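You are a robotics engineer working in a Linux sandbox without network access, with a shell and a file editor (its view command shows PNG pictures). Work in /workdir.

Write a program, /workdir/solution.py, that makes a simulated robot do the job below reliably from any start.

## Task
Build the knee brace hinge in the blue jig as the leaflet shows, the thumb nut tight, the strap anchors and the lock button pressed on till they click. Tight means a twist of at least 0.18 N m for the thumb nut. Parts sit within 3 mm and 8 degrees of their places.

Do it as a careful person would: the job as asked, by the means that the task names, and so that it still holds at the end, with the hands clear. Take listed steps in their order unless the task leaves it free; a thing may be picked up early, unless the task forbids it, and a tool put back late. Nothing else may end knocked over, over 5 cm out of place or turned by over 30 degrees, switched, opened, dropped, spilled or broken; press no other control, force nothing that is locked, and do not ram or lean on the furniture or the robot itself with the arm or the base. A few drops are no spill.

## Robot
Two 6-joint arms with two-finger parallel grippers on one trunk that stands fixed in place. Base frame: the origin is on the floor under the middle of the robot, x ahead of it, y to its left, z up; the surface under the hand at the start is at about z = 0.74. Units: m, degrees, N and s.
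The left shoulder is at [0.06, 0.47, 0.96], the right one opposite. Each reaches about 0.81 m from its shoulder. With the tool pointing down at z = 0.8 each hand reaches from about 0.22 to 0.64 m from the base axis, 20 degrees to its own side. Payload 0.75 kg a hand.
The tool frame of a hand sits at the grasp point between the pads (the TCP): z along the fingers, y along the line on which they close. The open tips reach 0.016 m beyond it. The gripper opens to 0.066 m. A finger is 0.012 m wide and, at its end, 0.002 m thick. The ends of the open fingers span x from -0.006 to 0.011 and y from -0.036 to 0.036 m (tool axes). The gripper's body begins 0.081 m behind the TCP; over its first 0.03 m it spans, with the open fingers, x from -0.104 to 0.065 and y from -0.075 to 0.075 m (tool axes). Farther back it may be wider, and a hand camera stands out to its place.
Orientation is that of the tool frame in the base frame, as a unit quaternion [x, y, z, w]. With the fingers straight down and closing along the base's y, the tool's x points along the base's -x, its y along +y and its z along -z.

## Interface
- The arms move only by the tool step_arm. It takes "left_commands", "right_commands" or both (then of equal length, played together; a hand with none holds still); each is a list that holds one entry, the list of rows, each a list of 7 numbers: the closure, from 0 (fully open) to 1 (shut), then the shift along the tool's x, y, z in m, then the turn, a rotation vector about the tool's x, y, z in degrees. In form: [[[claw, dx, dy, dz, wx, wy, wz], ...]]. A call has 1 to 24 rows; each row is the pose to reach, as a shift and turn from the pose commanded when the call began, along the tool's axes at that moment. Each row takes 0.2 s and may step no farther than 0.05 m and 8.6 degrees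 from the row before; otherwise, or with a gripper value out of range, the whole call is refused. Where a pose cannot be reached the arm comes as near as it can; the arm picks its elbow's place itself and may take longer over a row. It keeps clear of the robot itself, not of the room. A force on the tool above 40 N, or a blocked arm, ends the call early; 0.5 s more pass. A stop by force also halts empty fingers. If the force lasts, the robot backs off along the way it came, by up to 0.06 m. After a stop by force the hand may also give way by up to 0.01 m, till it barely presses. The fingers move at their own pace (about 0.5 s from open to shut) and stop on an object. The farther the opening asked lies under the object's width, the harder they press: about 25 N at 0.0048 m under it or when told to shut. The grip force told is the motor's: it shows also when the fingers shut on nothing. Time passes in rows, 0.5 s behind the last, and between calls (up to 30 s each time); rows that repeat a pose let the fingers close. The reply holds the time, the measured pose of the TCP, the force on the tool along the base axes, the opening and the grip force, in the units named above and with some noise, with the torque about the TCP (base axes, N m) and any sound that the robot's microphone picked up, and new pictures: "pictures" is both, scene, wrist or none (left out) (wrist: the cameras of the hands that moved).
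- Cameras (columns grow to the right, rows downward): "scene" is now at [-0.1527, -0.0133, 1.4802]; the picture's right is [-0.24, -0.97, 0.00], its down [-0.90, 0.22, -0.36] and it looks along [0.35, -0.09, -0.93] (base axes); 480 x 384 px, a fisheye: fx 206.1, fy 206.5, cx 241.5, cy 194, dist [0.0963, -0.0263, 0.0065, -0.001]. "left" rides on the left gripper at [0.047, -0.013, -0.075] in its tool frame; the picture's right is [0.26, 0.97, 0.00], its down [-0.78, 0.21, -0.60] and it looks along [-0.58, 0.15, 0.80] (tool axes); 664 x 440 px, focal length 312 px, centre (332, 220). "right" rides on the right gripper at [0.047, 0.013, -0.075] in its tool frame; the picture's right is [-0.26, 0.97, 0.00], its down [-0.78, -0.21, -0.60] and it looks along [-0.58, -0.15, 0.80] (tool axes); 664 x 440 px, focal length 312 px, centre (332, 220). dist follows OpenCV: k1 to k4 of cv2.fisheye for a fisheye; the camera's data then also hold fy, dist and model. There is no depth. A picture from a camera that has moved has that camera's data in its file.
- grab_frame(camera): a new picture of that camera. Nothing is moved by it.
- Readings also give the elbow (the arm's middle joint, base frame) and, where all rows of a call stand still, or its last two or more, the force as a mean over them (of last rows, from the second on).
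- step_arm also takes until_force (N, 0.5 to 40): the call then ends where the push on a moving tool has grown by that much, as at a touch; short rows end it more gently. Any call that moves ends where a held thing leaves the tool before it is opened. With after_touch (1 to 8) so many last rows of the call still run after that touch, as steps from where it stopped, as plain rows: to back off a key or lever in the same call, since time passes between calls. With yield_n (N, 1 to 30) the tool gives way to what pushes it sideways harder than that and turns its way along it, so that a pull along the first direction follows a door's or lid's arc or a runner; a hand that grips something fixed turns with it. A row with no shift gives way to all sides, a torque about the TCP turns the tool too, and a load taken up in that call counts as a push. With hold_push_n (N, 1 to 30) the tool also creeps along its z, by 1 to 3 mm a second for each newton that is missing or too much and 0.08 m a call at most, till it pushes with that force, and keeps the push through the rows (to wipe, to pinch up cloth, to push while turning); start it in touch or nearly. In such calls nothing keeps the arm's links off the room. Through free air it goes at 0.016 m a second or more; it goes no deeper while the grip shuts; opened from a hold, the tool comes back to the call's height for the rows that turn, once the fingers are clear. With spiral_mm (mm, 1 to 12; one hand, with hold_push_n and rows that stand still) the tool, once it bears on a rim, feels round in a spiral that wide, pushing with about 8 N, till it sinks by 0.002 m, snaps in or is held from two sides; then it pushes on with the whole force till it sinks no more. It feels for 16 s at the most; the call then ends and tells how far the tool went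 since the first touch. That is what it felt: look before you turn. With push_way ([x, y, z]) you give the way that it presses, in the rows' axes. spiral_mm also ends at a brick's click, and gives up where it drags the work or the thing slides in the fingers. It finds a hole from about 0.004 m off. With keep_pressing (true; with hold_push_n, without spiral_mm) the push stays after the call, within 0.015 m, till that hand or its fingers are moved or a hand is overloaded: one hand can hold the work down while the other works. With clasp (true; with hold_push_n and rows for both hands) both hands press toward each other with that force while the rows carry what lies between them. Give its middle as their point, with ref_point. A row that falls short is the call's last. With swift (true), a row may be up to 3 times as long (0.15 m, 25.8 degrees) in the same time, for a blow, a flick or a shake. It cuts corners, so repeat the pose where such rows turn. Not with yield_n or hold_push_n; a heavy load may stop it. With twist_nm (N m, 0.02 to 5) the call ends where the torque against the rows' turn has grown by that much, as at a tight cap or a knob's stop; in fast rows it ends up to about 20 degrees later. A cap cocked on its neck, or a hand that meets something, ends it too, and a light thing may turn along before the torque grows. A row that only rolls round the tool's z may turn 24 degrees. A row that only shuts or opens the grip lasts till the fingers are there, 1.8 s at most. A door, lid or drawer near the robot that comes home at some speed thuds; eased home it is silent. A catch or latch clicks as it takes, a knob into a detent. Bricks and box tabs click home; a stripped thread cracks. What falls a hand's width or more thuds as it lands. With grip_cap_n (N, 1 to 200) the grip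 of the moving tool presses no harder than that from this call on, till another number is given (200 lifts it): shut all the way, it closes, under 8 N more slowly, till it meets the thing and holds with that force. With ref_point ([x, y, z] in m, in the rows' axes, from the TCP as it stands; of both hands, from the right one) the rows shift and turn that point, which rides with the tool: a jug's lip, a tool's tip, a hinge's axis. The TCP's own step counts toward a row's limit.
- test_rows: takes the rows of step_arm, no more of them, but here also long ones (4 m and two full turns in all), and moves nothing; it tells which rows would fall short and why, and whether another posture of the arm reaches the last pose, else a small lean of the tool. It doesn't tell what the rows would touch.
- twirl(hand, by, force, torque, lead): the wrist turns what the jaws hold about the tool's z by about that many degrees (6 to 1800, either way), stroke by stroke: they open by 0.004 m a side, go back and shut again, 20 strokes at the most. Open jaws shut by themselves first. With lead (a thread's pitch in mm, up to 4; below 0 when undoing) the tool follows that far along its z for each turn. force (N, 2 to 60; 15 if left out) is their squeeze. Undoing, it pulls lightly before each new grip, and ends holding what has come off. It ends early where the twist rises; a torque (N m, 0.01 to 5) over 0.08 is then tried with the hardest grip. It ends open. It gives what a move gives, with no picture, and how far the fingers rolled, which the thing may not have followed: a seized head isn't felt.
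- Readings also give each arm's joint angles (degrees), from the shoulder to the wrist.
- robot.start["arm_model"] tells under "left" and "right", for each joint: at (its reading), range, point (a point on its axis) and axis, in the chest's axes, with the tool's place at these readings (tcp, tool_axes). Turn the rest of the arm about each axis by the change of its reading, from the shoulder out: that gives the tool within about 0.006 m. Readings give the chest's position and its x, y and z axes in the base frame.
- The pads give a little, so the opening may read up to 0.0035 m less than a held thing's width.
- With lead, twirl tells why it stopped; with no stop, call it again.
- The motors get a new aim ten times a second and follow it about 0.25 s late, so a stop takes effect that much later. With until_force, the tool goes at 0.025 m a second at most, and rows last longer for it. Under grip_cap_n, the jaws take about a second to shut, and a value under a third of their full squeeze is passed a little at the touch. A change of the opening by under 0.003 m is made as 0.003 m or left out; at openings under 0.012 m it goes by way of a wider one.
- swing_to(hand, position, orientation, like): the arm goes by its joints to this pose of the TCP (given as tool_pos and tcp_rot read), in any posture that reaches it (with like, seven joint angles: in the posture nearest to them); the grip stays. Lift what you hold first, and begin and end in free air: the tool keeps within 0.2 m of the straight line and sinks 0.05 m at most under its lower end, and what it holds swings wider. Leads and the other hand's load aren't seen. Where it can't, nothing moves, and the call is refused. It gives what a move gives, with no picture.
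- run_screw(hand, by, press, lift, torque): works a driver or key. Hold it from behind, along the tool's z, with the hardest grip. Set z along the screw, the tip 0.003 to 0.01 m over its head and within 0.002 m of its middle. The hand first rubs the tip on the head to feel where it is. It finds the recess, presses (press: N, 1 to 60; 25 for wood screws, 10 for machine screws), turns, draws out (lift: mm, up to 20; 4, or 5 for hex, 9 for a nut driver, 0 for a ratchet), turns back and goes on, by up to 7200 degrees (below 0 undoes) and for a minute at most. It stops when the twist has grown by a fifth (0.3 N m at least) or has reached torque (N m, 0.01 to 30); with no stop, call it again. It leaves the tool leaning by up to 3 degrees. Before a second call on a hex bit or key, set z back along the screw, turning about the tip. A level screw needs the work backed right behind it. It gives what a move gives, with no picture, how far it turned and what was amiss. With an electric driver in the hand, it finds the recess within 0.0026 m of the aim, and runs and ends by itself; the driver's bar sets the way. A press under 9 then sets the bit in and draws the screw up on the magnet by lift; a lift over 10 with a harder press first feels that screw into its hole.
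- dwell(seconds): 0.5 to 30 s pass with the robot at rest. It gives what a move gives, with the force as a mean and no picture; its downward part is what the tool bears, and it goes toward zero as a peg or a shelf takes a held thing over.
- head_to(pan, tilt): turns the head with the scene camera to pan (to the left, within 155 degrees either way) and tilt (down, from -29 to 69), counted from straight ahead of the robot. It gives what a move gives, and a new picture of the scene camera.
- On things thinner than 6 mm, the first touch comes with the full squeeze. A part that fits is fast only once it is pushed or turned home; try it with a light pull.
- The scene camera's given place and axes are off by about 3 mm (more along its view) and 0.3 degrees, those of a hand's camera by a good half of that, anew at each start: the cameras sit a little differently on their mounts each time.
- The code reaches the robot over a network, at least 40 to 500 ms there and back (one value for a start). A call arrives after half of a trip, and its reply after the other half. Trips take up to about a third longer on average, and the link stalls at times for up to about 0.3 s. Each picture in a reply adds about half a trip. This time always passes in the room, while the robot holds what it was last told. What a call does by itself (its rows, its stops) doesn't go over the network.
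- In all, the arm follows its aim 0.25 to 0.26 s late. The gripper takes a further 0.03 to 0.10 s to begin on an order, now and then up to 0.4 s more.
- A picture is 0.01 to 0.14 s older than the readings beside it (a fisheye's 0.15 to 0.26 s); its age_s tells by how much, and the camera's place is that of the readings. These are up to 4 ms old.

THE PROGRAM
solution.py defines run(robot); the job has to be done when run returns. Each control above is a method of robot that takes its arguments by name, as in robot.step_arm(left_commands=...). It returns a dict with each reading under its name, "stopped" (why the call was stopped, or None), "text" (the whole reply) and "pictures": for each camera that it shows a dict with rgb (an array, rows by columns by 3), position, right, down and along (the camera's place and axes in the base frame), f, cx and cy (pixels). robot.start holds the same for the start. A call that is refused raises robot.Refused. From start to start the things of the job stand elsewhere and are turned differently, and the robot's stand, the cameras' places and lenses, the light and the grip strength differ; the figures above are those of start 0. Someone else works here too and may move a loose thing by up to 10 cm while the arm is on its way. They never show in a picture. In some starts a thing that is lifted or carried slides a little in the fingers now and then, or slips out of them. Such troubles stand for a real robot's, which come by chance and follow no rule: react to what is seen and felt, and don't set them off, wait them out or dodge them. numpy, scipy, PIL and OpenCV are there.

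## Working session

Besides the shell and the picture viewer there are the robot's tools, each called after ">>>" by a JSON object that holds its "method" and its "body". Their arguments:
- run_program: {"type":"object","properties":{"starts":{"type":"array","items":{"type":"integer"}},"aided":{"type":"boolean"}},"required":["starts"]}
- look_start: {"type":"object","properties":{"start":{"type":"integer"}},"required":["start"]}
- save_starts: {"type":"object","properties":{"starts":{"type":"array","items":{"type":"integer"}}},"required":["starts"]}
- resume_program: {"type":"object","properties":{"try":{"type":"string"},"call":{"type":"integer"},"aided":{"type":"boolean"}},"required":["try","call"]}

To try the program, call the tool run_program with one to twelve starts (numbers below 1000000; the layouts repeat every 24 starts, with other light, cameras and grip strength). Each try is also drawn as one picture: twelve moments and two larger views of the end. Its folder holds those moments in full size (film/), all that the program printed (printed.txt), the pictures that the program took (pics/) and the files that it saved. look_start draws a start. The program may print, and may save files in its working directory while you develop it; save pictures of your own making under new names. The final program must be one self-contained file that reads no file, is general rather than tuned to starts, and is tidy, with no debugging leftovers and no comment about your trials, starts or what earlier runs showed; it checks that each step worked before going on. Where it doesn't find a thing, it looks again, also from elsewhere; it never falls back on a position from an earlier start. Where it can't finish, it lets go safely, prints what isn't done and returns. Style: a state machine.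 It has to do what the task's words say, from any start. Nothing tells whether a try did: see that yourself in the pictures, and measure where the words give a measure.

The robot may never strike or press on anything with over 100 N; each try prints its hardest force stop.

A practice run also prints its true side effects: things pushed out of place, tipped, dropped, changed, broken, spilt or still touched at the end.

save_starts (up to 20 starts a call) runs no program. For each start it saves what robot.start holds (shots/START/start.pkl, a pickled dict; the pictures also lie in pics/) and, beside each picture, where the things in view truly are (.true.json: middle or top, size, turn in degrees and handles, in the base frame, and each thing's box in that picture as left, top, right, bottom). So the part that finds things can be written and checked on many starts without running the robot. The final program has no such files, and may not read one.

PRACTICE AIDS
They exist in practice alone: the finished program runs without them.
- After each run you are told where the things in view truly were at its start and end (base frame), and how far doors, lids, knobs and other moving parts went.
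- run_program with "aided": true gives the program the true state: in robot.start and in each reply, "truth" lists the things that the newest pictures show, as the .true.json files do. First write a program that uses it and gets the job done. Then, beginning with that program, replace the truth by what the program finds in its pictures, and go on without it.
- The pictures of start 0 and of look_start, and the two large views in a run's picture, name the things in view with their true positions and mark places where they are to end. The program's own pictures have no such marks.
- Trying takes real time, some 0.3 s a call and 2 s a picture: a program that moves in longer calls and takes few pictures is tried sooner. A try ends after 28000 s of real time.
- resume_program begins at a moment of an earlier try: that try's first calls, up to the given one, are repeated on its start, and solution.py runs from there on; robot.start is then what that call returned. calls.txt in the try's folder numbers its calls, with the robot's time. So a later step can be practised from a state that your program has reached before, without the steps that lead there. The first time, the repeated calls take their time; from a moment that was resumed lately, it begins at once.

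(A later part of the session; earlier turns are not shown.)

>>> {"method": "run_program", "body": {"starts": [0,1,2,4,5,6,7,8], "aided": true}}

```text
start 0: the program ran to its end; ended at 865 s after 577 calls; force stops 0; side effects: none; picture: runs/024_start0/film.png
truly, at the start (base frame, m): round knee pad middle [0.657, 0.335, 0.745], turned -87.0 degrees; hinge hub middle [0.684, 0.426, 0.763], turned -90.0 degrees; long thigh bar middle [0.455, 0.146, 0.764], turned -93.0 degrees; nylon washer middle [0.388, -0.019, 0.759], turned -93.0 degrees; short calf bar middle [0.4, 0.157, 0.76], turned -93.0 degrees; nylon washer middle [0.442, -0.082, 0.759], turned -93.0 degrees; angle plate middle [0.41, -0.201, 0.762], turned -93.0 degrees; green stop pin middle [0.385, -0.08, 0.765], turned -93.0 degrees; red stop pin middle [0.383, -0.122, 0.765], turned -93.0 degrees; padded cuff middle [0.406, 0.33, 0.753], turned -112.0 degrees; padded cuff middle [0.417, 0.427, 0.753], turned -110.0 degrees; padded cuff middle [0.462, -0.322, 0.753], turned -86.0 degrees; padded cuff middle [0.509, -0.473, 0.753], turned -72.0 degrees; thumb nut middle [0.656, -0.278, 0.752], turned -113.0 degrees; lock button middle [0.771, -0.35, 0.747], turned -117.0 degrees; strap anchor middle [0.57, 0.363, 0.747], turned -79.0 degrees
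truly, at the end (base frame, m): round knee pad middle [0.592, 0.009, 0.757], turned -64.0 degrees; hinge hub middle [0.6, 0.01, 0.785], turned -91.0 degrees; long thigh bar middle [0.572, 0.134, 0.778], turned -89.0 degrees; short calf bar middle [0.4, 0.157, 0.76], turned -93.0 degrees; angle plate middle [0.41, -0.201, 0.762], turned -93.0 degrees; padded cuff middle [0.591, 0.205, 0.772], turned -90.0 degrees; padded cuff middle [0.593, 0.114, 0.772], turned -90.0 degrees; padded cuff middle [0.591, -0.086, 0.779], turned -90.0 degrees; padded cuff middle [0.592, -0.166, 0.779], turned -90.0 degrees; thumb nut middle [0.656, -0.278, 0.752], turned -113.0 degrees; lock button middle [0.771, -0.35, 0.747], turned -117.0 degrees; strap anchor middle [0.57, 0.363, 0.747], turned -79.0 degrees; strap anchor middle [0.579, 0.451, 0.747], turned -55.0 degrees; strap anchor middle [0.675, -0.339, 0.747], turned -89.0 degrees; strap anchor middle [0.571, -0.384, 0.747], turned -85.0 degrees
Not done: thigh bar, washer, calf bar, washer, plate, green pin, red pin, nut, button, anchor, anchor, anchor, anchor
placed 7 t 864.6 calls 577 cpu 51

start 1: the program ran to its end; ended at 757 s after 523 calls; force stops 0; side effects: none; picture: runs/024_start1/film.png
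truly, at the start (base frame, m): round knee pad middle [0.74, 0.311, 0.745], turned -93.0 degrees; hinge hub middle [0.752, 0.439, 0.763], turned -98.0 degrees; nylon washer middle [0.436, -0.013, 0.759], turned -91.0 degrees; long thigh bar middle [0.439, 0.156, 0.764], turned -91.0 degrees; nylon washer middle [0.379, -0.012, 0.759], turned -91.0 degrees; short calf bar middle [0.384, 0.165, 0.76], turned -91.0 degrees; nylon washer middle [0.435, -0.073, 0.759], turned -91.0 degrees; angle plate middle [0.408, -0.193, 0.762], turned -91.0 degrees; green stop pin middle [0.378, -0.073, 0.765], turned -91.0 degrees; red stop pin middle [0.377, -0.115, 0.765], turned -91.0 degrees; padded cuff middle [0.441, 0.34, 0.753], turned -92.0 degrees; padded cuff middle [0.46, 0.477, 0.753], turned -93.0 degrees; padded cuff middle [0.431, -0.287, 0.753], turned -93.0 degrees; padded cuff middle [0.448, -0.414, 0.753], turned -83.0 degrees; thumb nut middle [0.658, -0.316, 0.752], turned -128.0 degrees; strap anchor middle [0.582, 0.363, 0.747], turned -102.0 degrees
truly, at the end (base frame, m): round knee pad middle [0.593, 0.01, 0.757], turned -87.0 degrees; hinge hub middle [0.6, 0.01, 0.785], turned -90.0 degrees; nylon washer middle [0.436, -0.013, 0.759], turned -91.0 degrees; long thigh bar middle [0.439, 0.159, 0.764], turned -91.0 degrees; short calf bar middle [0.384, 0.165, 0.76], turned -91.0 degrees; angle plate middle [0.408, -0.193, 0.762], turned -91.0 degrees; padded cuff middle [0.591, 0.205, 0.772], turned -90.0 degrees; padded cuff middle [0.593, 0.115, 0.772], turned -90.0 degrees; padded cuff middle [0.591, -0.165, 0.779], turned -90.0 degrees; padded cuff middle [0.591, -0.085, 0.779], turned -90.0 degrees; thumb nut middle [0.658, -0.316, 0.752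], turned -128.0 degrees; lock button middle [0.674, -0.442, 0.747], turned -70.0 degrees; strap anchor middle [0.582, 0.363, 0.747], turned -102.0 degrees; strap anchor middle [0.471, 0.408, 0.747], turned -85.0 degrees; strap anchor middle [0.526, -0.258, 0.747], turned -76.0 degrees; strap anchor middle [0.55, -0.371, 0.747], turned -91.0 degrees
Not done: thigh bar, washer, calf bar, washer, plate, green pin, red pin, nut, button, anchor, anchor, anchor, anchor
placed 7 t 756.7 calls 523 cpu 28

start 2: the program ran to its end; ended at 664 s after 372 calls; force stops 0; side effects: none; picture: runs/024_start2/film.png
truly, at the start (base frame, m): round knee pad middle [0.661, 0.317, 0.745], turned -116.0 degrees; hinge hub middle [0.765, 0.428, 0.763], turned -77.0 degrees; nylon washer middle [0.466, -0.029, 0.759], turned -91.0 degrees; long thigh bar middle [0.469, 0.14, 0.764], turned -91.0 degrees; nylon washer middle [0.409, -0.027, 0.759], turned -91.0 degrees; short calf bar middle [0.414, 0.15, 0.76], turned -91.0 degrees; nylon washer middle [0.465, -0.088, 0.759], turned -91.0 degrees; angle plate middle [0.437, -0.208, 0.762], turned -91.0 degrees; green stop pin middle [0.408, -0.088, 0.765], turned -91.0 degrees; red stop pin middle [0.407, -0.13, 0.765], turned -91.0 degrees; padded cuff middle [0.434, 0.323, 0.753], turned -103.0 degrees; padded cuff middle [0.431, 0.448, 0.753], turned -59.0 degrees; padded cuff middle [0.459, -0.313, 0.753], turned -93.0 degrees; padded cuff middle [0.429, -0.433, 0.753], turned -66.0 degrees; thumb nut middle [0.694, -0.278, 0.752], turned -73.0 degrees; lock button middle [0.769, -0.41, 0.747], turned -92.0 degrees
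truly, at the end (base frame, m): hinge hub middle [0.6, 0.01, 0.785], turned -90.0 degrees; long thigh bar middle [0.575, 0.129, 0.778], turned -91.0 degrees; short calf bar middle [0.414, 0.15, 0.76], turned -91.0 degrees; angle plate middle [0.437, -0.208, 0.762], turned -91.0 degrees; padded cuff middle [0.593, 0.204, 0.772], turned -90.0 degrees; padded cuff middle [0.592, 0.114, 0.772], turned -90.0 degrees; padded cuff middle [0.592, -0.165, 0.779], turned -90.0 degrees; padded cuff middle [0.591, -0.086, 0.779], turned -90.0 degrees; thumb nut middle [0.694, -0.278, 0.752], turned -73.0 degrees; lock button middle [0.769, -0.41, 0.747], turned -92.0 degrees; strap anchor middle [0.547, 0.322, 0.747], turned -96.0 degrees; strap anchor middle [0.543, 0.427, 0.747], turned -97.0 degrees; strap anchor middle [0.557, -0.303, 0.747], turned -127.0 degrees; strap anchor middle [0.588, -0.397, 0.747], turned -61.0 degrees
Not done: thigh bar, washer, calf bar, washer, plate, green pin, red pin, nut, button, anchor, anchor, anchor, anchor
placed 7 t 663.6 calls 372 cpu 28

start 4: the program ran to its end; ended at 1540 s after 870 calls; force stops 1, the hardest at 42 N; side effects: none; picture: runs/024_start4/film.png
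truly, at the start (base frame, m): round knee pad middle [0.699, 0.324, 0.745], turned -109.0 degrees; hinge hub middle [0.714, 0.427, 0.763], turned -125.0 degrees; nylon washer middle [0.448, -0.032, 0.759], turned -91.0 degrees; long thigh bar middle [0.451, 0.137, 0.764], turned -91.0 degrees; nylon washer middle [0.391, -0.031, 0.759], turned -91.0 degrees; short calf bar middle [0.396, 0.146, 0.76], turned -91.0 degrees; nylon washer middle [0.447, -0.092, 0.759], turned -91.0 degrees; angle plate middle [0.42, -0.211, 0.762], turned -91.0 degrees; green stop pin middle [0.39, -0.092, 0.765], turned -91.0 degrees; red stop pin middle [0.389, -0.134, 0.765], turned -91.0 degrees; padded cuff middle [0.444, 0.329, 0.753], turned -95.0 degrees; padded cuff middle [0.446, 0.425, 0.753], turned -67.0 degrees; padded cuff middle [0.456, -0.318, 0.753], turned -76.0 degrees; padded cuff middle [0.433, -0.443, 0.753], turned -97.0 degrees; thumb nut middle [0.696, -0.311, 0.752], turned -61.0 degrees; lock button middle [0.596, -0.299, 0.747], turned -89.0 degrees
truly, at the end (base frame, m): hinge hub middle [0.6, 0.011, 0.786], turned -92.0 degrees; long thigh bar middle [0.593, 0.115, 0.778], turned -90.0 degrees; short calf bar middle [0.591, -0.082, 0.78], turned -90.0 degrees; nylon washer middle [0.592, 0.011, 0.77], turned -70.0 degrees; angle plate middle [0.599, 0.01, 0.789], turned -92.0 degrees; green stop pin middle [0.572, 0.022, 0.786], turned -65.0 degrees; red stop pin middle [0.572, 0.0, 0.786], turned -46.0 degrees; padded cuff middle [0.593, 0.205, 0.772], turned -90.0 degrees; padded cuff middle [0.592, 0.115, 0.772], turned -90.0 degrees; padded cuff middle [0.591, -0.165, 0.779], turned -90.0 degrees; padded cuff middle [0.592, -0.085, 0.779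], turned -90.0 degrees; thumb nut middle [0.592, 0.011, 0.805], turned -148.0 degrees; lock button middle [0.596, -0.299, 0.747], turned -89.0 degrees; strap anchor middle [0.584, 0.306, 0.747], turned -59.0 degrees; strap anchor middle [0.562, 0.394, 0.747], turned -91.0 degrees; strap anchor middle [0.576, -0.345, 0.747], turned -99.0 degrees
Not done: nut, button, anchor, anchor, anchor, anchor
placed 14 t 1540.2 calls 870 cpu 58

start 5: the program ran to its end; ended at 708 s after 331 calls; force stops 1, the hardest at 43 N; side effects: none; picture: runs/024_start5/film.png
truly, at the start (base frame, m): round knee pad middle [0.701, 0.246, 0.745], turned -93.0 degrees; hinge hub middle [0.774, 0.366, 0.763], turned -57.0 degrees; nylon washer middle [0.476, -0.019, 0.759], turned -88.0 degrees; long thigh bar middle [0.47, 0.15, 0.764], turned -88.0 degrees; nylon washer middle [0.419, -0.021, 0.759], turned -88.0 degrees; short calf bar middle [0.415, 0.156, 0.76], turned -88.0 degrees; nylon washer middle [0.478, -0.079, 0.759], turned -88.0 degrees; angle plate middle [0.456, -0.2, 0.762], turned -88.0 degrees; green stop pin middle [0.421, -0.082, 0.765], turned -88.0 degrees; red stop pin middle [0.422, -0.124, 0.765], turned -88.0 degrees; padded cuff middle [0.424, 0.331, 0.753], turned -86.0 degrees; padded cuff middle [0.414, 0.404, 0.753], turned -94.0 degrees; padded cuff middle [0.448, -0.303, 0.753], turned -76.0 degrees; padded cuff middle [0.452, -0.418, 0.753], turned -62.0 degrees; thumb nut middle [0.643, -0.269, 0.752], turned -101.0 degrees; lock button middle [0.768, -0.341, 0.747], turned -81.0 degrees
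truly, at the end (base frame, m): round knee pad middle [0.701, 0.246, 0.745], turned -93.0 degrees; hinge hub middle [0.774, 0.366, 0.763], turned -57.0 degrees; long thigh bar middle [0.47, 0.15, 0.764], turned -88.0 degrees; short calf bar middle [0.415, 0.156, 0.76], turned -88.0 degrees; angle plate middle [0.456, -0.2, 0.762], turned -88.0 degrees; padded cuff middle [0.592, 0.204, 0.772], turned -90.0 degrees; padded cuff middle [0.592, 0.115, 0.772], turned -90.0 degrees; padded cuff middle [0.592, -0.085, 0.779], turned -90.0 degrees; padded cuff middle [0.605, -0.408, 0.762], turned -62.0 degrees; thumb nut middle [0.643, -0.269, 0.752], turned -101.0 degrees; lock button middle [0.768, -0.341, 0.747], turned -81.0 degrees; strap anchor middle [0.552, 0.325, 0.747], turned -72.0 degrees; strap anchor middle [0.594, 0.466, 0.747], turned -64.0 degrees; strap anchor middle [0.556, -0.271, 0.747], turned -89.0 degrees; strap anchor middle [0.598, -0.449, 0.747], turned -70.0 degrees
Not done: cuff, pad, hub, washer, thigh bar, washer, calf bar, washer, plate, green pin, red pin, nut, button, anchor, anchor, anchor, anchor
placed 3 t 708.0 calls 331 cpu 52

start 6: the program ran to its end; ended at 1876 s after 1085 calls; force stops 3, the hardest at 44 N; side effects: none; picture: runs/024_start6/film.png
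truly, at the start (base frame, m): round knee pad middle [0.674, 0.344, 0.745], turned -86.0 degrees; hinge hub middle [0.662, 0.447, 0.763], turned -89.0 degrees; nylon washer middle [0.446, -0.01, 0.759], turned -91.0 degrees; long thigh bar middle [0.449, 0.159, 0.764], turned -91.0 degrees; nylon washer middle [0.389, -0.009, 0.759], turned -91.0 degrees; short calf bar middle [0.394, 0.168, 0.76], turned -91.0 degrees; nylon washer middle [0.445, -0.07, 0.759], turned -91.0 degrees; angle plate middle [0.418, -0.189, 0.762], turned -91.0 degrees; green stop pin middle [0.388, -0.07, 0.765], turned -91.0 degrees; red stop pin middle [0.388, -0.112, 0.765], turned -91.0 degrees; padded cuff middle [0.428, 0.336, 0.753], turned -92.0 degrees; padded cuff middle [0.416, 0.456, 0.753], turned -75.0 degrees; padded cuff middle [0.439, -0.307, 0.753], turned -90.0 degrees; padded cuff middle [0.444, -0.401, 0.753], turned -55.0 degrees; thumb nut middle [0.706, -0.222, 0.752], turned -72.0 degrees; lock button middle [0.603, -0.319, 0.747], turned -79.0 degrees
truly, at the end (base frame, m): round knee pad middle [0.591, 0.01, 0.757], turned -113.0 degrees; hinge hub middle [0.599, 0.01, 0.785], turned -90.0 degrees; long thigh bar middle [0.593, 0.114, 0.778], turned -91.0 degrees; short calf bar middle [0.592, -0.083, 0.78], turned -90.0 degrees; nylon washer middle [0.592, 0.01, 0.769], turned -62.0 degrees; angle plate middle [0.599, 0.009, 0.789], turned -88.0 degrees; green stop pin middle [0.572, 0.019, 0.785], turned -74.0 degrees; red stop pin middle [0.574, -0.002, 0.785], turned -98.0 degrees; padded cuff middle [0.593, 0.205, 0.772], turned -90.0 degrees; padded cuff middle [0.593, 0.115, 0.772], turned -90.0 degrees; padded cuff middle [0.592, -0.166, 0.779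], turned -90.0 degrees; padded cuff middle [0.592, -0.085, 0.779], turned -89.0 degrees; thumb nut middle [0.68, -0.252, 0.754], turned -69.0 degrees; lock button middle [0.643, -0.358, 0.751], turned -75.0 degrees; strap anchor middle [0.567, 0.304, 0.747], turned -106.0 degrees; strap anchor middle [0.521, 0.381, 0.747], turned -99.0 degrees
Not done: nut, button, anchor, anchor, anchor, anchor
placed 14 t 1875.6 calls 1085 cpu 65

start 7: the program ran to its end; ended at 930 s after 662 calls; force stops 0; side effects: none; picture: runs/024_start7/film.png
truly, at the start (base frame, m): round knee pad middle [0.653, 0.318, 0.745], turned -81.0 degrees; hinge hub middle [0.785, 0.383, 0.763], turned -62.0 degrees; nylon washer middle [0.435, -0.029, 0.759], turned -89.0 degrees; long thigh bar middle [0.431, 0.14, 0.764], turned -89.0 degrees; nylon washer middle [0.378, -0.03, 0.759], turned -89.0 degrees; short calf bar middle [0.376, 0.147, 0.76], turned -89.0 degrees; nylon washer middle [0.436, -0.089, 0.759], turned -89.0 degrees; angle plate middle [0.413, -0.209, 0.762], turned -89.0 degrees; green stop pin middle [0.379, -0.091, 0.765], turned -89.0 degrees; red stop pin middle [0.38, -0.133, 0.765], turned -89.0 degrees; padded cuff middle [0.433, 0.318, 0.753], turned -89.0 degrees; padded cuff middle [0.456, 0.393, 0.753], turned -84.0 degrees; padded cuff middle [0.398, -0.326, 0.753], turned -82.0 degrees; padded cuff middle [0.445, -0.442, 0.753], turned -90.0 degrees; thumb nut middle [0.764, -0.292, 0.752], turned -62.0 degrees; lock button middle [0.698, -0.433, 0.747], turned -58.0 degrees
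truly, at the end (base frame, m): round knee pad middle [0.593, 0.01, 0.757], turned -59.0 degrees; hinge hub middle [0.599, 0.01, 0.785], turned -90.0 degrees; nylon washer middle [0.435, -0.028, 0.759], turned -89.0 degrees; long thigh bar middle [0.426, 0.139, 0.764], turned -86.0 degrees; short calf bar middle [0.376, 0.147, 0.76], turned -89.0 degrees; angle plate middle [0.413, -0.209, 0.762], turned -89.0 degrees; padded cuff middle [0.592, 0.205, 0.776], turned -86.0 degrees; padded cuff middle [0.592, 0.115, 0.772], turned -90.0 degrees; padded cuff middle [0.591, -0.166, 0.779], turned -90.0 degrees; padded cuff middle [0.591, -0.085, 0.779], turned -89.0 degrees; thumb nut middle [0.764, -0.292, 0.752], turned -62.0 degrees; lock button middle [0.698, -0.433, 0.747], turned -58.0 degrees; strap anchor middle [0.527, 0.298, 0.747], turned -71.0 degrees; strap anchor middle [0.551, 0.423, 0.747], turned -107.0 degrees; strap anchor middle [0.596, -0.344, 0.747], turned -93.0 degrees; strap anchor middle [0.624, -0.449, 0.747], turned -87.0 degrees
Not done: thigh bar, washer, calf bar, washer, plate, green pin, red pin, nut, button, anchor, anchor, anchor, anchor
placed 7 t 929.6 calls 662 cpu 49

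start 8: the program ran to its end; ended at 706 s after 315 calls; force stops 1, the hardest at 44 N; side effects: none; picture: runs/024_start8/film.png
truly, at the start (base frame, m): round knee pad middle [0.688, 0.314, 0.745], turned -125.0 degrees; hinge hub middle [0.696, 0.433, 0.763], turned -81.0 degrees; nylon washer middle [0.472, -0.032, 0.759], turned -90.0 degrees; long thigh bar middle [0.473, 0.137, 0.764], turned -90.0 degrees; nylon washer middle [0.415, -0.031, 0.759], turned -90.0 degrees; short calf bar middle [0.418, 0.146, 0.76], turned -90.0 degrees; nylon washer middle [0.472, -0.092, 0.759], turned -90.0 degrees; angle plate middle [0.446, -0.212, 0.762], turned -90.0 degrees; green stop pin middle [0.415, -0.092, 0.765], turned -90.0 degrees; red stop pin middle [0.415, -0.134, 0.765], turned -90.0 degrees; padded cuff middle [0.399, 0.308, 0.753], turned -88.0 degrees; padded cuff middle [0.411, 0.415, 0.753], turned -73.0 degrees; padded cuff middle [0.406, -0.309, 0.753], turned -96.0 degrees; padded cuff middle [0.448, -0.433, 0.753], turned -68.0 degrees; thumb nut middle [0.566, -0.257, 0.752], turned -89.0 degrees; lock button middle [0.699, -0.406, 0.747], turned -70.0 degrees
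truly, at the end (base frame, m): round knee pad middle [0.688, 0.314, 0.745], turned -125.0 degrees; hinge hub middle [0.696, 0.433, 0.763], turned -81.0 degrees; long thigh bar middle [0.474, 0.137, 0.764], turned -90.0 degrees; short calf bar middle [0.419, 0.145, 0.76], turned -90.0 degrees; angle plate middle [0.45, -0.212, 0.762], turned -83.0 degrees; padded cuff middle [0.593, 0.114, 0.772], turned -90.0 degrees; padded cuff middle [0.591, 0.205, 0.772], turned -90.0 degrees; padded cuff middle [0.406, -0.309, 0.753], turned -96.0 degrees; padded cuff middle [0.58, -0.364, 0.753], turned -73.0 degrees; thumb nut middle [0.566, -0.257, 0.752], turned -89.0 degrees; lock button middle [0.699, -0.406, 0.747], turned -70.0 degrees; strap anchor middle [0.567, 0.341, 0.747], turned -98.0 degrees; strap anchor middle [0.55, 0.455, 0.747], turned -125.0 degrees; strap anchor middle [0.614, -0.406, 0.747], turned -102.0 degrees; strap anchor middle [0.541, -0.43, 0.747], turned -98.0 degrees; hinge parts board middle [0.447, -0.002, 0.752], turned -90.0 degrees
Not done: cuff, cuff, pad, hub, washer, thigh bar, washer, calf bar, washer, plate, green pin, red pin, nut, button, anchor, anchor, anchor, anchor
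placed 2 t 706.3 calls 315 cpu 37
```

```bash
cd /workdir; for d in runs/023_start3 runs/024_start*; do echo $d $(grep "==" $d/log.txt | head -1 | awk '{print $NF}') $(grep "==" $d/log.txt | tail -1| awk '{print $NF}'); done; grep -v "  ? \| jig \| tray " runs/023_start3/log.txt | cut -c1-230 | head -150
```

```text
runs/023_start3 00:00:59 00:45:51
runs/024_start0 00:47:54 01:18:07
runs/024_start1 00:47:29 01:09:46
runs/024_start2 00:47:29 01:06:50
runs/024_start4 00:47:54 02:02:07
runs/024_start5 00:47:26 01:06:05
runs/024_start6 00:47:52 01:53:44
runs/024_start7 00:47:55 01:18:12
runs/024_start8 00:47:28 01:05:37
[725    0.0] == choose step 14 cpu 0 at 00:00:59
[725    0.0] plan nut right cost 5.7 tilt 47 drop 0.0 relay False skew 0
[725    0.0] == pick step 14 cpu 0 at 00:00:59
[729 1110.2]   right nut 0.92 n83 d [ 0.2 -0.1 -0.  -0.   0.   0.8] s 0 | seen [ 634.3 -283.2  740. ] true [0.628, -0.289] foot 0.74 yaw -53.0 tilt 0
[730 1113.2]   hover: miss [-2.7 -0.5  8.8] [-0.3  0.1 -0. ] F [-2. -2.  1.] open 46.6
[731 1113.2]   right nut 0.89 n106 d [-0.1  0.  -0.  -0.1  0.1  2.3] s 1 | seen [ 634.1 -283.1  740. ] true [0.628, -0.289] foot 0.74 yaw -53.0 tilt 0
[732 1114.8]   glide: miss [-2.1  0.3  5.2] [-0.3  0.1 -1.5] F [-2. -2.  2.] open 46.6
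[733 1116.0]   glide: miss [-0.5 -0.2  1.5] [-0.2  0.1 -1.6] F [-2. -3.  1.] open 46.6
[734 1116.9]   glide: miss [ 0.1  0.7 -0. ] [-0.2  0.1 -1.6] F [-2. -3.  1.] open 46.6
[734 1116.9]   grasp: miss [ 0.1  0.7 -0. ] [-0.2  0.1 -1.6] F [-2. -3.  1.] open 46.6
[735 1118.3]   opening 34.0 of 35
[736 1120.0] == place step 14 cpu 0 at 00:01:36
[739 1126.8]   right hub 0.85 n12 d [-0.2  0.1  0.1 -0.1 -0.1 -0. ] s 0 | seen [595.3  15.6 762.2] true [0.6, 0.01] foot 0.762 yaw -90.0 tilt 0
[739 1126.8]   right plate 0.87 n62 d [-0.3  0.  -0.1  0.   0.1 -0.2] s 2 | seen [595.7  15.4 785.2] true [0.6, 0.01] foot 0.785 yaw -91.0 tilt 0
[739 1126.8]   right nut 0.93 n74 d [-0.   0.1  0.5 -0.8  0.4  0.6] s 2 | seen [574.   -6.7 833.8] true [0.572, -0.012] foot 0.833 yaw 15.0 tilt 0
[740 1129.8]   hover: miss [ 1.7  3.6 10.5] [ 0.1 -0.1  0.1] F [1. 1. 1.] open 33.3
[741 1129.8]   right hub 0.74 n11 d [-0.1  0.1  0.  -0.1 -0.1 -0. ] s 0 | seen [595.4  15.6 762.1] true [0.6, 0.01] foot 0.762 yaw -90.0 tilt 0
[741 1129.8]   right plate 0.92 n45 d [-0.1  0.1 -0.2  0.   0.1 -0.1] s 1 | seen [595.9  15.5 785. ] true [0.6, 0.01] foot 0.785 yaw -91.0 tilt 0
[741 1129.8]   right nut 0.95 n77 d [-0.1  0.   0.  -0.2  0.2  1. ] s 0 | seen [593.4  18.6 819.8] true [0.591, 0.013] foot 0.819 yaw 15.0 tilt 1
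[742 1131.6]   glide: miss [0.6 1.9 6.8] [0.1 0.  0.8] F [0. 1. 0.] open 33.3
[743 1132.8]   glide: miss [0.4 1.3 2.3] [-0.   0.1  0.8] F [0. 0. 1.] open 33.3
[744 1133.7]   glide: miss [0.  0.3 0.8] [0.1 0.  0.8] F [1. 0. 0.] open 33.3
[745 1135.0]   sink 10.0: miss [ 1.  -0.3  6.4] [ 0.1 -0.5  0.7] F [0. 0. 3.] open 33.3
[746 1136.3]   sink 6.4: miss [ 1.  -0.1  5.7] [ 0.2 -0.5  0.7] F [-2.  2.  4.] open 33.3
[747 1137.5]   sink 5.7: miss [-0.2 -0.1  0.1] [ 0.2 -0.   0.8] F [-0. -0.  0.] open 33.3
[748 1137.5]   right nut 0.91 n85 d [-0.3 -0.3  0.1 -0.1  0.1  0.4] s 0 | seen [594.6  14.3 800.3] true [0.593, 0.009] foot 0.8 yaw 16.0 tilt 1
[748 1137.5]   entered (-0.6, 0): miss [-0.7 -0.2 -0.1] [0.1 0.1 1. ] F [-0. -0.  0.] open 33.3
[748 1137.5] == release step 14 cpu 1 at 00:02:40
[750 1140.9] == check step 14 cpu 1 at 00:02:57
[752 1143.3]   right nut 0.92 n79 d [-0.4 -0.4 -0.2 -0.3 -0.2 -0.6] s 1 | seen [595.1  15.  800.1] true [0.593, 0.009] foot 0.8 yaw 16.0 tilt 0
[752 1143.3]   right hub 0.00 n0 d [0. 0. 0. 0. 0. 0.] s 0 | seen [595.2  15.2 761.9] true [0.6, 0.009] foot 0.762 yaw -90.0 tilt 0
[752 1143.3]   right plate 0.81 n33 d [-0.2 -0.  -0.1  0.  -0.  -0.1] s 0 | seen [595.8  15.4 785.1] true [0.601, 0.01] foot 0.785 yaw -91.0 tilt 0
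[752 1143.3] sits nut [-0.1 -0.1 -0.2] tilt 0.2 turned 0.0
[752 1143.3] == reach_nut step 14 cpu 1 at 00:03:02
[752 1143.3] stroke left 80
[755 1154.7]   left nut 0.89 n91 d [-0.   0.3 -0.1  0.1  0.1  1.2] s 1 | seen [595.1  15.4 800.1] true [0.593, 0.009] foot 0.8 yaw 16.0 tilt 0
[756 1157.5]   hover: miss [-1.9 -0.4 11.3] [-0.1  0.1 -0. ] F [-2.  3.  1.] open 47.6
[757 1158.7]   glide: miss [-1.4 -0.5  8.1] [-0.   0.1  0. ] F [-3.  4.  1.] open 47.6
[758 1160.1]   glide: miss [0.3 0.1 2.3] [-0.   0.1  0.3] F [-3.  3.  1.] open 47.6
[759 1161.1]   glide: miss [ 0.8 -0.4  3.1] [-0.3 -0.1  0.3] F [-1.  1.  1.] open 47.6
[760 1162.0]   glide: miss [0.6 0.2 0.2] [-0.2  0.1  0.2] F [-2.  3.  0.] open 47.6
[760 1162.0] == screw step 14 cpu 2 at 00:03:30
[761 1166.4]   turned 80 stopped False twist 0.11: miss [0.5 0.1 1.9] [-0.1  0.  -0.1] F [-3. -5.  0.] open 32.6
[763 1170.0]   left nut 0.91 n84 d [-0.7  0.6 -0.   0.   0.4 -6.3] s 3 | seen [594.3  15.8 800.1] true [0.593, 0.01] foot 0.8 yaw -61.0 tilt 0
[763 1170.0]   stroke 1 height -0.3: miss [-0.7 -1.8  1.4] [-0.1  0.2  0. ] F [-4.  5.  1.] open 47.6
[763 1170.0] == screw step 14 cpu 2 at 00:04:12
[764 1174.5]     ! step_arm stopped in row 15 (left hand): the torque grew by the amount asked; the commanded pose is now the measured one ['stopped in row 15 (left hand): the torque grew by the amount asked; the commanded pose is
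[764 1174.5]   turned 70 stopped True twist -0.07: miss [0.2 0.5 1.5] [ 0.   0.3 10.5] F [-1.  0.  3.] open 32.6
[766 1177.9]   left nut 0.88 n73 d [ 0.4 -0.3 -0.4  0.2  0.1 -6.1] s 1 | seen [595.   15.3 799.6] true [0.593, 0.01] foot 0.8 yaw -136.0 tilt 0
[766 1177.9]   stroke 2 height -0.5: miss [-1.1  0.  -2.4] [-0.5 -0.4  0.5] F [-4.  4.  1.] open 48.6
[766 1177.9] == screw step 14 cpu 2 at 00:04:58
[767 1182.8]   turned 80 stopped False twist 0.07: miss [-0.7  0.5 -1.3] [-0.3  0.2  0.3] F [-3. -5. -1.] open 35.0
[769 1186.5]   left nut 0.91 n84 d [ 0.2  0.  -0.5 -0.   0.2  0.2] s 1 | seen [595.   15.5 799.3] true [0.593, 0.01] foot 0.799 yaw 144.0 tilt 0
[769 1186.5]   stroke 3 height -0.9: miss [ 0.3 -0.8  0.9] [-0.3  0.3 -0.3] F [-4.  5.  1.] open 47.9
[769 1186.5] == screw step 14 cpu 2 at 00:05:42
[770 1190.8]   turned 80 stopped False twist 0.07: miss [-0.8  0.4  1.8] [ 0.  -0.1  0.4] F [-3. -4.  1.] open 34.0
[772 1194.7]   left nut 0.93 n83 d [-0.5  0.9 -0.5 -0.  -0.1 -0.6] s 4 | seen [594.4  16.4 799. ] true [0.592, 0.011] foot 0.799 yaw 67.0 tilt 0
[772 1194.7]   stroke 4 height -1.3: miss [0.6 0.  1. ] [-0.3 -0.1  0. ] F [-4.  4.  1.] open 47.9
[772 1194.7] == screw step 14 cpu 3 at 00:06:28
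[773 1199.6]   turned 80 stopped False twist 0.04: miss [1.6 0.  2.3] [ 0.1 -0.   0.4] F [-2. -5.  2.] open 32.3
[775 1203.4]   left nut 0.91 n80 d [ 0.  -0.6 -0.1  0.   0.1 -3.5] s 1 | seen [594.5  15.6 799. ] true [0.593, 0.01] foot 0.799 yaw -13.0 tilt 0
[775 1203.4]   stroke 5 height -1.4: miss [-0.5 -0.1  0.8] [-0.2 -0.   0.1] F [-4.  5.  1.] open 48.3
[775 1203.4] == screw step 14 cpu 3 at 00:07:16
[776 1207.9]   turned 80 stopped False twist 0.09: miss [-0.2  0.9  1.5] [0.1 0.  0.2] F [-3. -5.  1.] open 34.0
[778 1211.5]   left nut 0.91 n77 d [ 0.2 -0.3 -0.4  0.   0.1  4.8] s 1 | seen [594.7  15.4 798.6] true [0.593, 0.01] foot 0.798 yaw -94.0 tilt 0
[778 1211.5]   stroke 6 height -1.6: miss [-0.4 -0.3  0.8] [-0.  -0.1 -0.1] F [-4.  4.  1.] open 47.9
[778 1211.5] == screw step 14 cpu 3 at 00:07:53
[779 1216.4]   turned 79 stopped False twist 0.11: miss [-0.2  1.   1.8] [-0.1 -0.2  0.5] F [-6. -6.  3.] open 34.7
[781 1220.2]   left nut 0.89 n75 d [ 0.8 -0.  -0.6  0.1 -0.1 -2.7] s 1 | seen [595.4  15.6 798.2] true [0.593, 0.01] foot 0.798 yaw -173.0 tilt 0
[781 1220.2]   stroke 7 height -1.9: miss [ 0.5  0.4 -0.1] [ 0.1 -0.   0.2] F [-4.  4.  1.] open 47.9
[781 1220.2] == screw step 14 cpu 3 at 00:08:40
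[782 1225.2]   turned 80 stopped False twist 0.10: miss [-0.9  0.2  0.9] [ 0.3 -0.1  0.1] F [-3. -6.  1.] open 34.3
[784 1229.0]   left nut 0.92 n76 d [-0.9  0.8 -0.3 -0.   0.1 -1.2] s 2 | seen [594.2  16.4 798.1] true [0.592, 0.011] foot 0.798 yaw 109.0 tilt 0
[784 1229.0]   stroke 8 height -2.1: miss [-0.3 -0.4  0.4] [-0.1  0.   0.2] F [-3.  5.  1.] open 48.3
[784 1229.0] == screw step 14 cpu 3 at 00:09:29
[785 1234.1]   turned 80 stopped False twist 0.09: miss [-0.5  0.8  1.2] [ 0.1  0.1 -0.1] F [-4. -5.  1.] open 32.3
[787 1237.9]   left nut 0.93 n76 d [ 0.1 -0.3 -0.6 -0.  -0.1  6.5] s 2 | seen [594.6  15.7 797.7] true [0.593, 0.01] foot 0.798 yaw 30.0 tilt 0
[787 1237.9]   stroke 9 height -2.6: miss [ 0.4  0.8 -0.3] [-0.2  0.1  0.1] F [-3.  5.  1.] open 48.3
[787 1237.9] == screw step 14 cpu 4 at 00:10:16
[788 1242.4]   turned 80 stopped False twist 0.09: miss [-0.7  0.5  1. ] [ 0.2 -0.   0.1] F [-4. -5.  2.] open 33.0
[790 1246.2]   left nut 0.86 n74 d [ 0.1  0.4 -0.3  0.  -0.2 -4.7] s 1 | seen [594.7  16.2 797.5] true [0.592, 0.01] foot 0.797 yaw -54.0 tilt 0
[790 1246.2]   stroke 10 height -2.7: miss [-0.2 -0.5  1.1] [-0.1 -0.   0.1] F [-4.  5.  2.] open 47.9
[790 1246.2] == screw step 14 cpu 4 at 00:10:54
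[791 1250.6]   turned 80 stopped False twist 0.09: miss [0.5 1.  2.2] [ 0.1 -0.   0.2] F [-2. -3.  1.] open 34.3
[793 1254.5]   left nut 0.86 n74 d [-0.  -0.2 -0.2 -0.   0.1 -2.9] s 0 | seen [594.6  15.8 797.4] true [0.593, 0.01] foot 0.797 yaw -134.0 tilt 0
[793 1254.5]   stroke 11 height -2.8: miss [0.3 0.2 1.4] [ 0.1 -0.1  0.1] F [-3.  5.  1.] open 47.6
[793 1254.5] == screw step 14 cpu 4 at 00:11:39
[794 1259.8]   turned 80 stopped False twist 0.10: miss [-0.1  0.1  2. ] [ 0.1 -0.2  0.3] F [-4. -5.  1.] open 35.0
[796 1263.5]   left nut 0.90 n73 d [-0.1  0.1 -0.5  0.  -0.   5.6] s 1 | seen [594.5  16.  797. ] true [0.592, 0.01] foot 0.797 yaw 146.0 tilt 0
[796 1263.5]   stroke 12 height -3.1: miss [-0.1  0.1 -0.1] [-0.2  0.1 -0.3] F [-4.  5.  0.] open 47.9
[796 1263.5] == screw step 14 cpu 4 at 00:12:25
[797 1268.0]   turned 80 stopped False twist 0.09: miss [-0.3  0.4  0.7] [ 0.2 -0.1  0. ] F [-3. -5.  1.] open 32.6
[799 1271.8]   left nut 0.89 n75 d [-0.2  0.1 -0.5 -0.1 -0.   2.9] s 1 | seen [594.4  16.  796.7] true [0.592, 0.011] foot 0.797 yaw 73.0 tilt 0
[799 1271.8]   stroke 13 height -3.4: miss [1.  0.2 0.5] [ 0.   0.1 -0.2] F [-4.  4.  2.] open 47.6
[799 1271.8] == screw step 14 cpu 4 at 00:13:11
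[800 1276.4]   turned 80 stopped False twist 0.10: miss [0.2 0.5 1.6] [ 0.3 -0.1  0.2] F [-3. -4.  2.] open 32.6
[802 1280.3]   left nut 0.86 n68 d [-0.4  0.4 -0.6  0.  -0.2 -4.4] s 2 | seen [594.1  16.5 796.4] true [0.592, 0.011] foot 0.796 yaw -9.0 tilt 0
[802 1280.3]   stroke 14 height -3.7: miss [-0.8 -1.5  1.3] [ 0.1  0.1 -0.2] F [-3.  5.  0.] open 47.9
[802 1280.3] == screw step 14 cpu 5 at 00:13:56
[803 1285.5]   turned 80 stopped False twist 0.12: miss [-0.5  0.4  1.6] [ 0.1 -0.1  0.2] F [-3. -5.  1.] open 34.3
[805 1289.3]   left nut 0.87 n71 d [ 0.1 -0.5 -0.3  0.1 -0.   3.9] s 1 | seen [594.4  15.8 796.3] true [0.593, 0.01] foot 0.796 yaw -89.0 tilt 0
[805 1289.3]   stroke 15 height -3.9: miss [1.3 0.9 0.2] [-0.1  0.2  0.1] F [-4.  4.  2.] open 48.6
[805 1289.3] == screw step 14 cpu 5 at 00:14:42
[806 1293.8]   turned 80 stopped False twist 0.02: miss [0.5 0.8 1.1] [ 0.3 -0.1  0.2] F [-4. -4.  1.] open 35.0
[808 1297.6]   left nut 0.86 n66 d [ 0.2 -0.1 -0.7  0.  -0.2 -0.9] s 1 | seen [594.5  15.9 795.8] true [0.592, 0.01] foot 0.796 yaw -170.0 tilt 0
[808 1297.6]   stroke 16 height -4.3: miss [-0.2 -0.3 -1.1] [-0.   0.1  0.1] F [-2.  4.  1.] open 47.9
[808 1297.6] == screw step 14 cpu 5 at 00:15:22
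[809 1302.3]   turned 80 stopped False twist 0.11: miss [-2.1  1.5 -0.9] [0.1 0.1 0.4] F [-3. -5.  0.] open 32.6
[811 1306.1]   left nut 0.88 n70 d [-0.   0.4 -0.2  0.1 -0.1 10. ] s 2 | seen [594.4  16.3 795.8] true [0.592, 0.011] foot 0.795 yaw 119.0 tilt 0
[811 1306.1]   stroke 17 height -4.4: miss [0.  0.7 0.6] [ 0.1  0.1 -0.1] F [-3.  4.  1.] open 47.9
[811 1306.1] == screw step 14 cpu 5 at 00:16:06
[812 1310.6]   turned 80 stopped False twist 0.06: miss [0.4 0.6 1.4] [ 0.1 -0.3  0.2] F [-3. -5.  2.] open 33.0
[814 1314.3]   left nut 0.77 n71 d [ 0.6 -0.  -0.7  0.  -0.3 -4.1] s 1 | seen [595.   16.1 795.3] true [0.592, 0.01] foot 0.795 yaw 36.0 tilt 0
[814 1314.3]   stroke 18 height -4.8: miss [1.5 1.3 1.2] [-0.   0.3  0.4] F [-3.  5.  1.] open 47.9
[814 1314.3] == screw step 14 cpu 5 at 00:16:43
[815 1319.0]   turned 81 stopped False twist 0.04: miss [ 1.4 -0.   1.9] [ 0.3 -0.1  0.1] F [-3. -5.  2.] open 34.3
[817 1322.8]   left nut 0.81 n68 d [ 0.  -0.  -0.5 -0.1 -0.  -4.1] s 1 | seen [594.7  16.1 795.1] true [0.592, 0.01] foot 0.795 yaw -46.0 tilt 0
[817 1322.8]   stroke 19 height -5.1: miss [ 0.8 -0.7 -0.1] [-0.1  0.1 -0. ] F [-3.  4.  1.] open 48.3
[817 1322.8] == screw step 14 cpu 5 at 00:17:31
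[818 1327.5]   turned 80 stopped False twist 0.10: miss [-0.5  0.4  1. ] [-0.1 -0.2  0.4] F [-3. -5.  2.] open 35.0
[820 1331.3]   left nut 0.80 n64 d [-0.2  0.1 -0.6  0.1 -0.1  4.5] s 1 | seen [594.6  16.2 794.7] true [0.592, 0.01] foot 0.795 yaw -124.0 tilt 0
[820 1331.3]   stroke 20 height -5.5: miss [ 0.2 -0.8 -0.2] [-0.1 -0.1  0.1] F [-3.  6.  1.] open 47.9
[820 1331.3] == screw step 14 cpu 6 at 00:18:22
[821 1338.1]   turned 80 stopped False twist 0.11: miss [-0.2 -0.1  0.9] [-0.1  0.1  0.4] F [-4. -4.  0.] open 33.7
[823 1341.9]   left nut 0.79 n62 d [-0.   0.3 -0.3 -0.1 -0.3  1.7] s 1 | seen [594.5  16.4 794.5] true [0.592, 0.011] foot 0.794 yaw 158.0 tilt 0
[823 1341.9]   stroke 21 height -5.7: miss [-0.7 -1.   0.1] [-0.2  0.   0.1] F [-4.  5.  1.] open 47.9
[823 1341.9] == screw step 14 cpu 6 at 00:19:29
[824 1348.2]   turned 80 stopped False twist 0.08: miss [-0.3 -0.4  1.1] [0.2 0.1 0.1] F [-4. -6. -0.] open 32.6
[826 1352.0]   left nut 0.76 n68 d [ 0.2 -0.1 -0.4 -0.1 -0.1 -0.6] s 0 | seen [594.6  16.2 794.2] true [0.592, 0.011] foot 0.794 yaw 79.0 tilt 0
[826 1352.0]   stroke 22 height -5.9: miss [-0.5 -0.   2.1] [-0.  -0.1  0.1] F [-3.  4.  0.] open 47.6
[826 1352.0] == screw step 14 cpu 6 at 00:20:30
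[827 1358.7]   turned 80 stopped False twist 0.10: miss [0.9 0.2 2.9] [ 0.2 -0.   0.2] F [-4. -6.  2.] open 34.3
[829 1362.3]   left nut 0.78 n67 d [ 0.3 -0.5 -0.7  0.   0.   2.4] s 1 | seen [594.9  15.8 793.7] true [0.593, 0.01] foot 0.794 yaw -1.0 tilt 0
[829 1362.3]   stroke 23 height -6.3: miss [0.9 0.  0.6] [ 0.   0.1 -0.2] F [-3.  5. -0.] open 48.3
[829 1362.3] == screw step 14 cpu 6 at 00:21:30
[830 1369.0]   turned 80 stopped False twist 0.12: miss [1.1 0.2 1.6] [0.1 0.2 0.1] F [-5. -5.  2.] open 35.0
[832 1372.8]   left nut 0.80 n64 d [ 0.4 -0.3 -0.5  0.1 -0.2 -0.6] s 1 | seen [595.1  15.8 793.6] true [0.593, 0.01] foot 0.793 yaw -81.0 tilt 0
[832 1372.8]   stroke 24 height -6.7: miss [ 0.5 -0.3 -1.1] [-0.   0.2  0.4] F [-1.  2.  1.] open 47.9
[832 1372.8] == screw step 14 cpu 7 at 00:22:20
[833 1379.3]   turned 80 stopped False twist 0.06: miss [-1.3 -0.8 -1. ] [-0.   0.3  0.1] F [-3. -3. -0.] open 34.3
[835 1383.2]   left nut 0.78 n56 d [-1.   1.  -0.9  0.  -0.1  0. ] s 5 | seen [594.   16.8 792.8] true [0.592, 0.011] foot 0.793 yaw -160.0 tilt 0
[835 1383.2]   stroke 25 height -7.1: miss [ 1.  -1.7  0.9] [-0.2 -0.1  0.1] F [ 1. -0.  1.] open 48.3
[835 1383.2] == screw step 14 cpu 7 at 00:23:29
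[836 1389.5]   turned 81 stopped False twist 0.08: miss [ 0.6 -1.   1.6] [ 0.4 -0.1 -0.2] F [-2. -4.  0.] open 32.3
[838 1393.3]   left nut 0.89 n59 d [-0.2  0.3 -0.1 -0.1 -0.1  2.7] s 1 | seen [594.3  16.5 793.1] true [0.592, 0.011] foot 0.793 yaw 121.0 tilt 0
[838 1393.3]   stroke 26 height -7.2: miss [ 0.7 -0.4 -0.6] [ 0.1 -0.  -0.3] F [-3.  4.  2.] open 48.3
[838 1393.3] == screw step 14 cpu 7 at 00:24:33
[839 1399.9]   turned 80 stopped False twist 0.09: miss [ 0.7 -0.2  0.9] [0.2 0.1 0.1] F [-1. -3.  1.] open 33.7
[841 1403.5]   left nut 0.79 n60 d [ 0.1  0.1  0.2 -0.1 -0.1 -0.6] s 0 | seen [594.5  16.5 793.3] true [0.592, 0.011] foot 0.793 yaw 40.0 tilt 0
[841 1403.5]   stroke 27 height -7.1: miss [-0.3 -0.9 -0.1] [-0.   0.2  0. ] F [-4.  4.  1.] open 47.6
```

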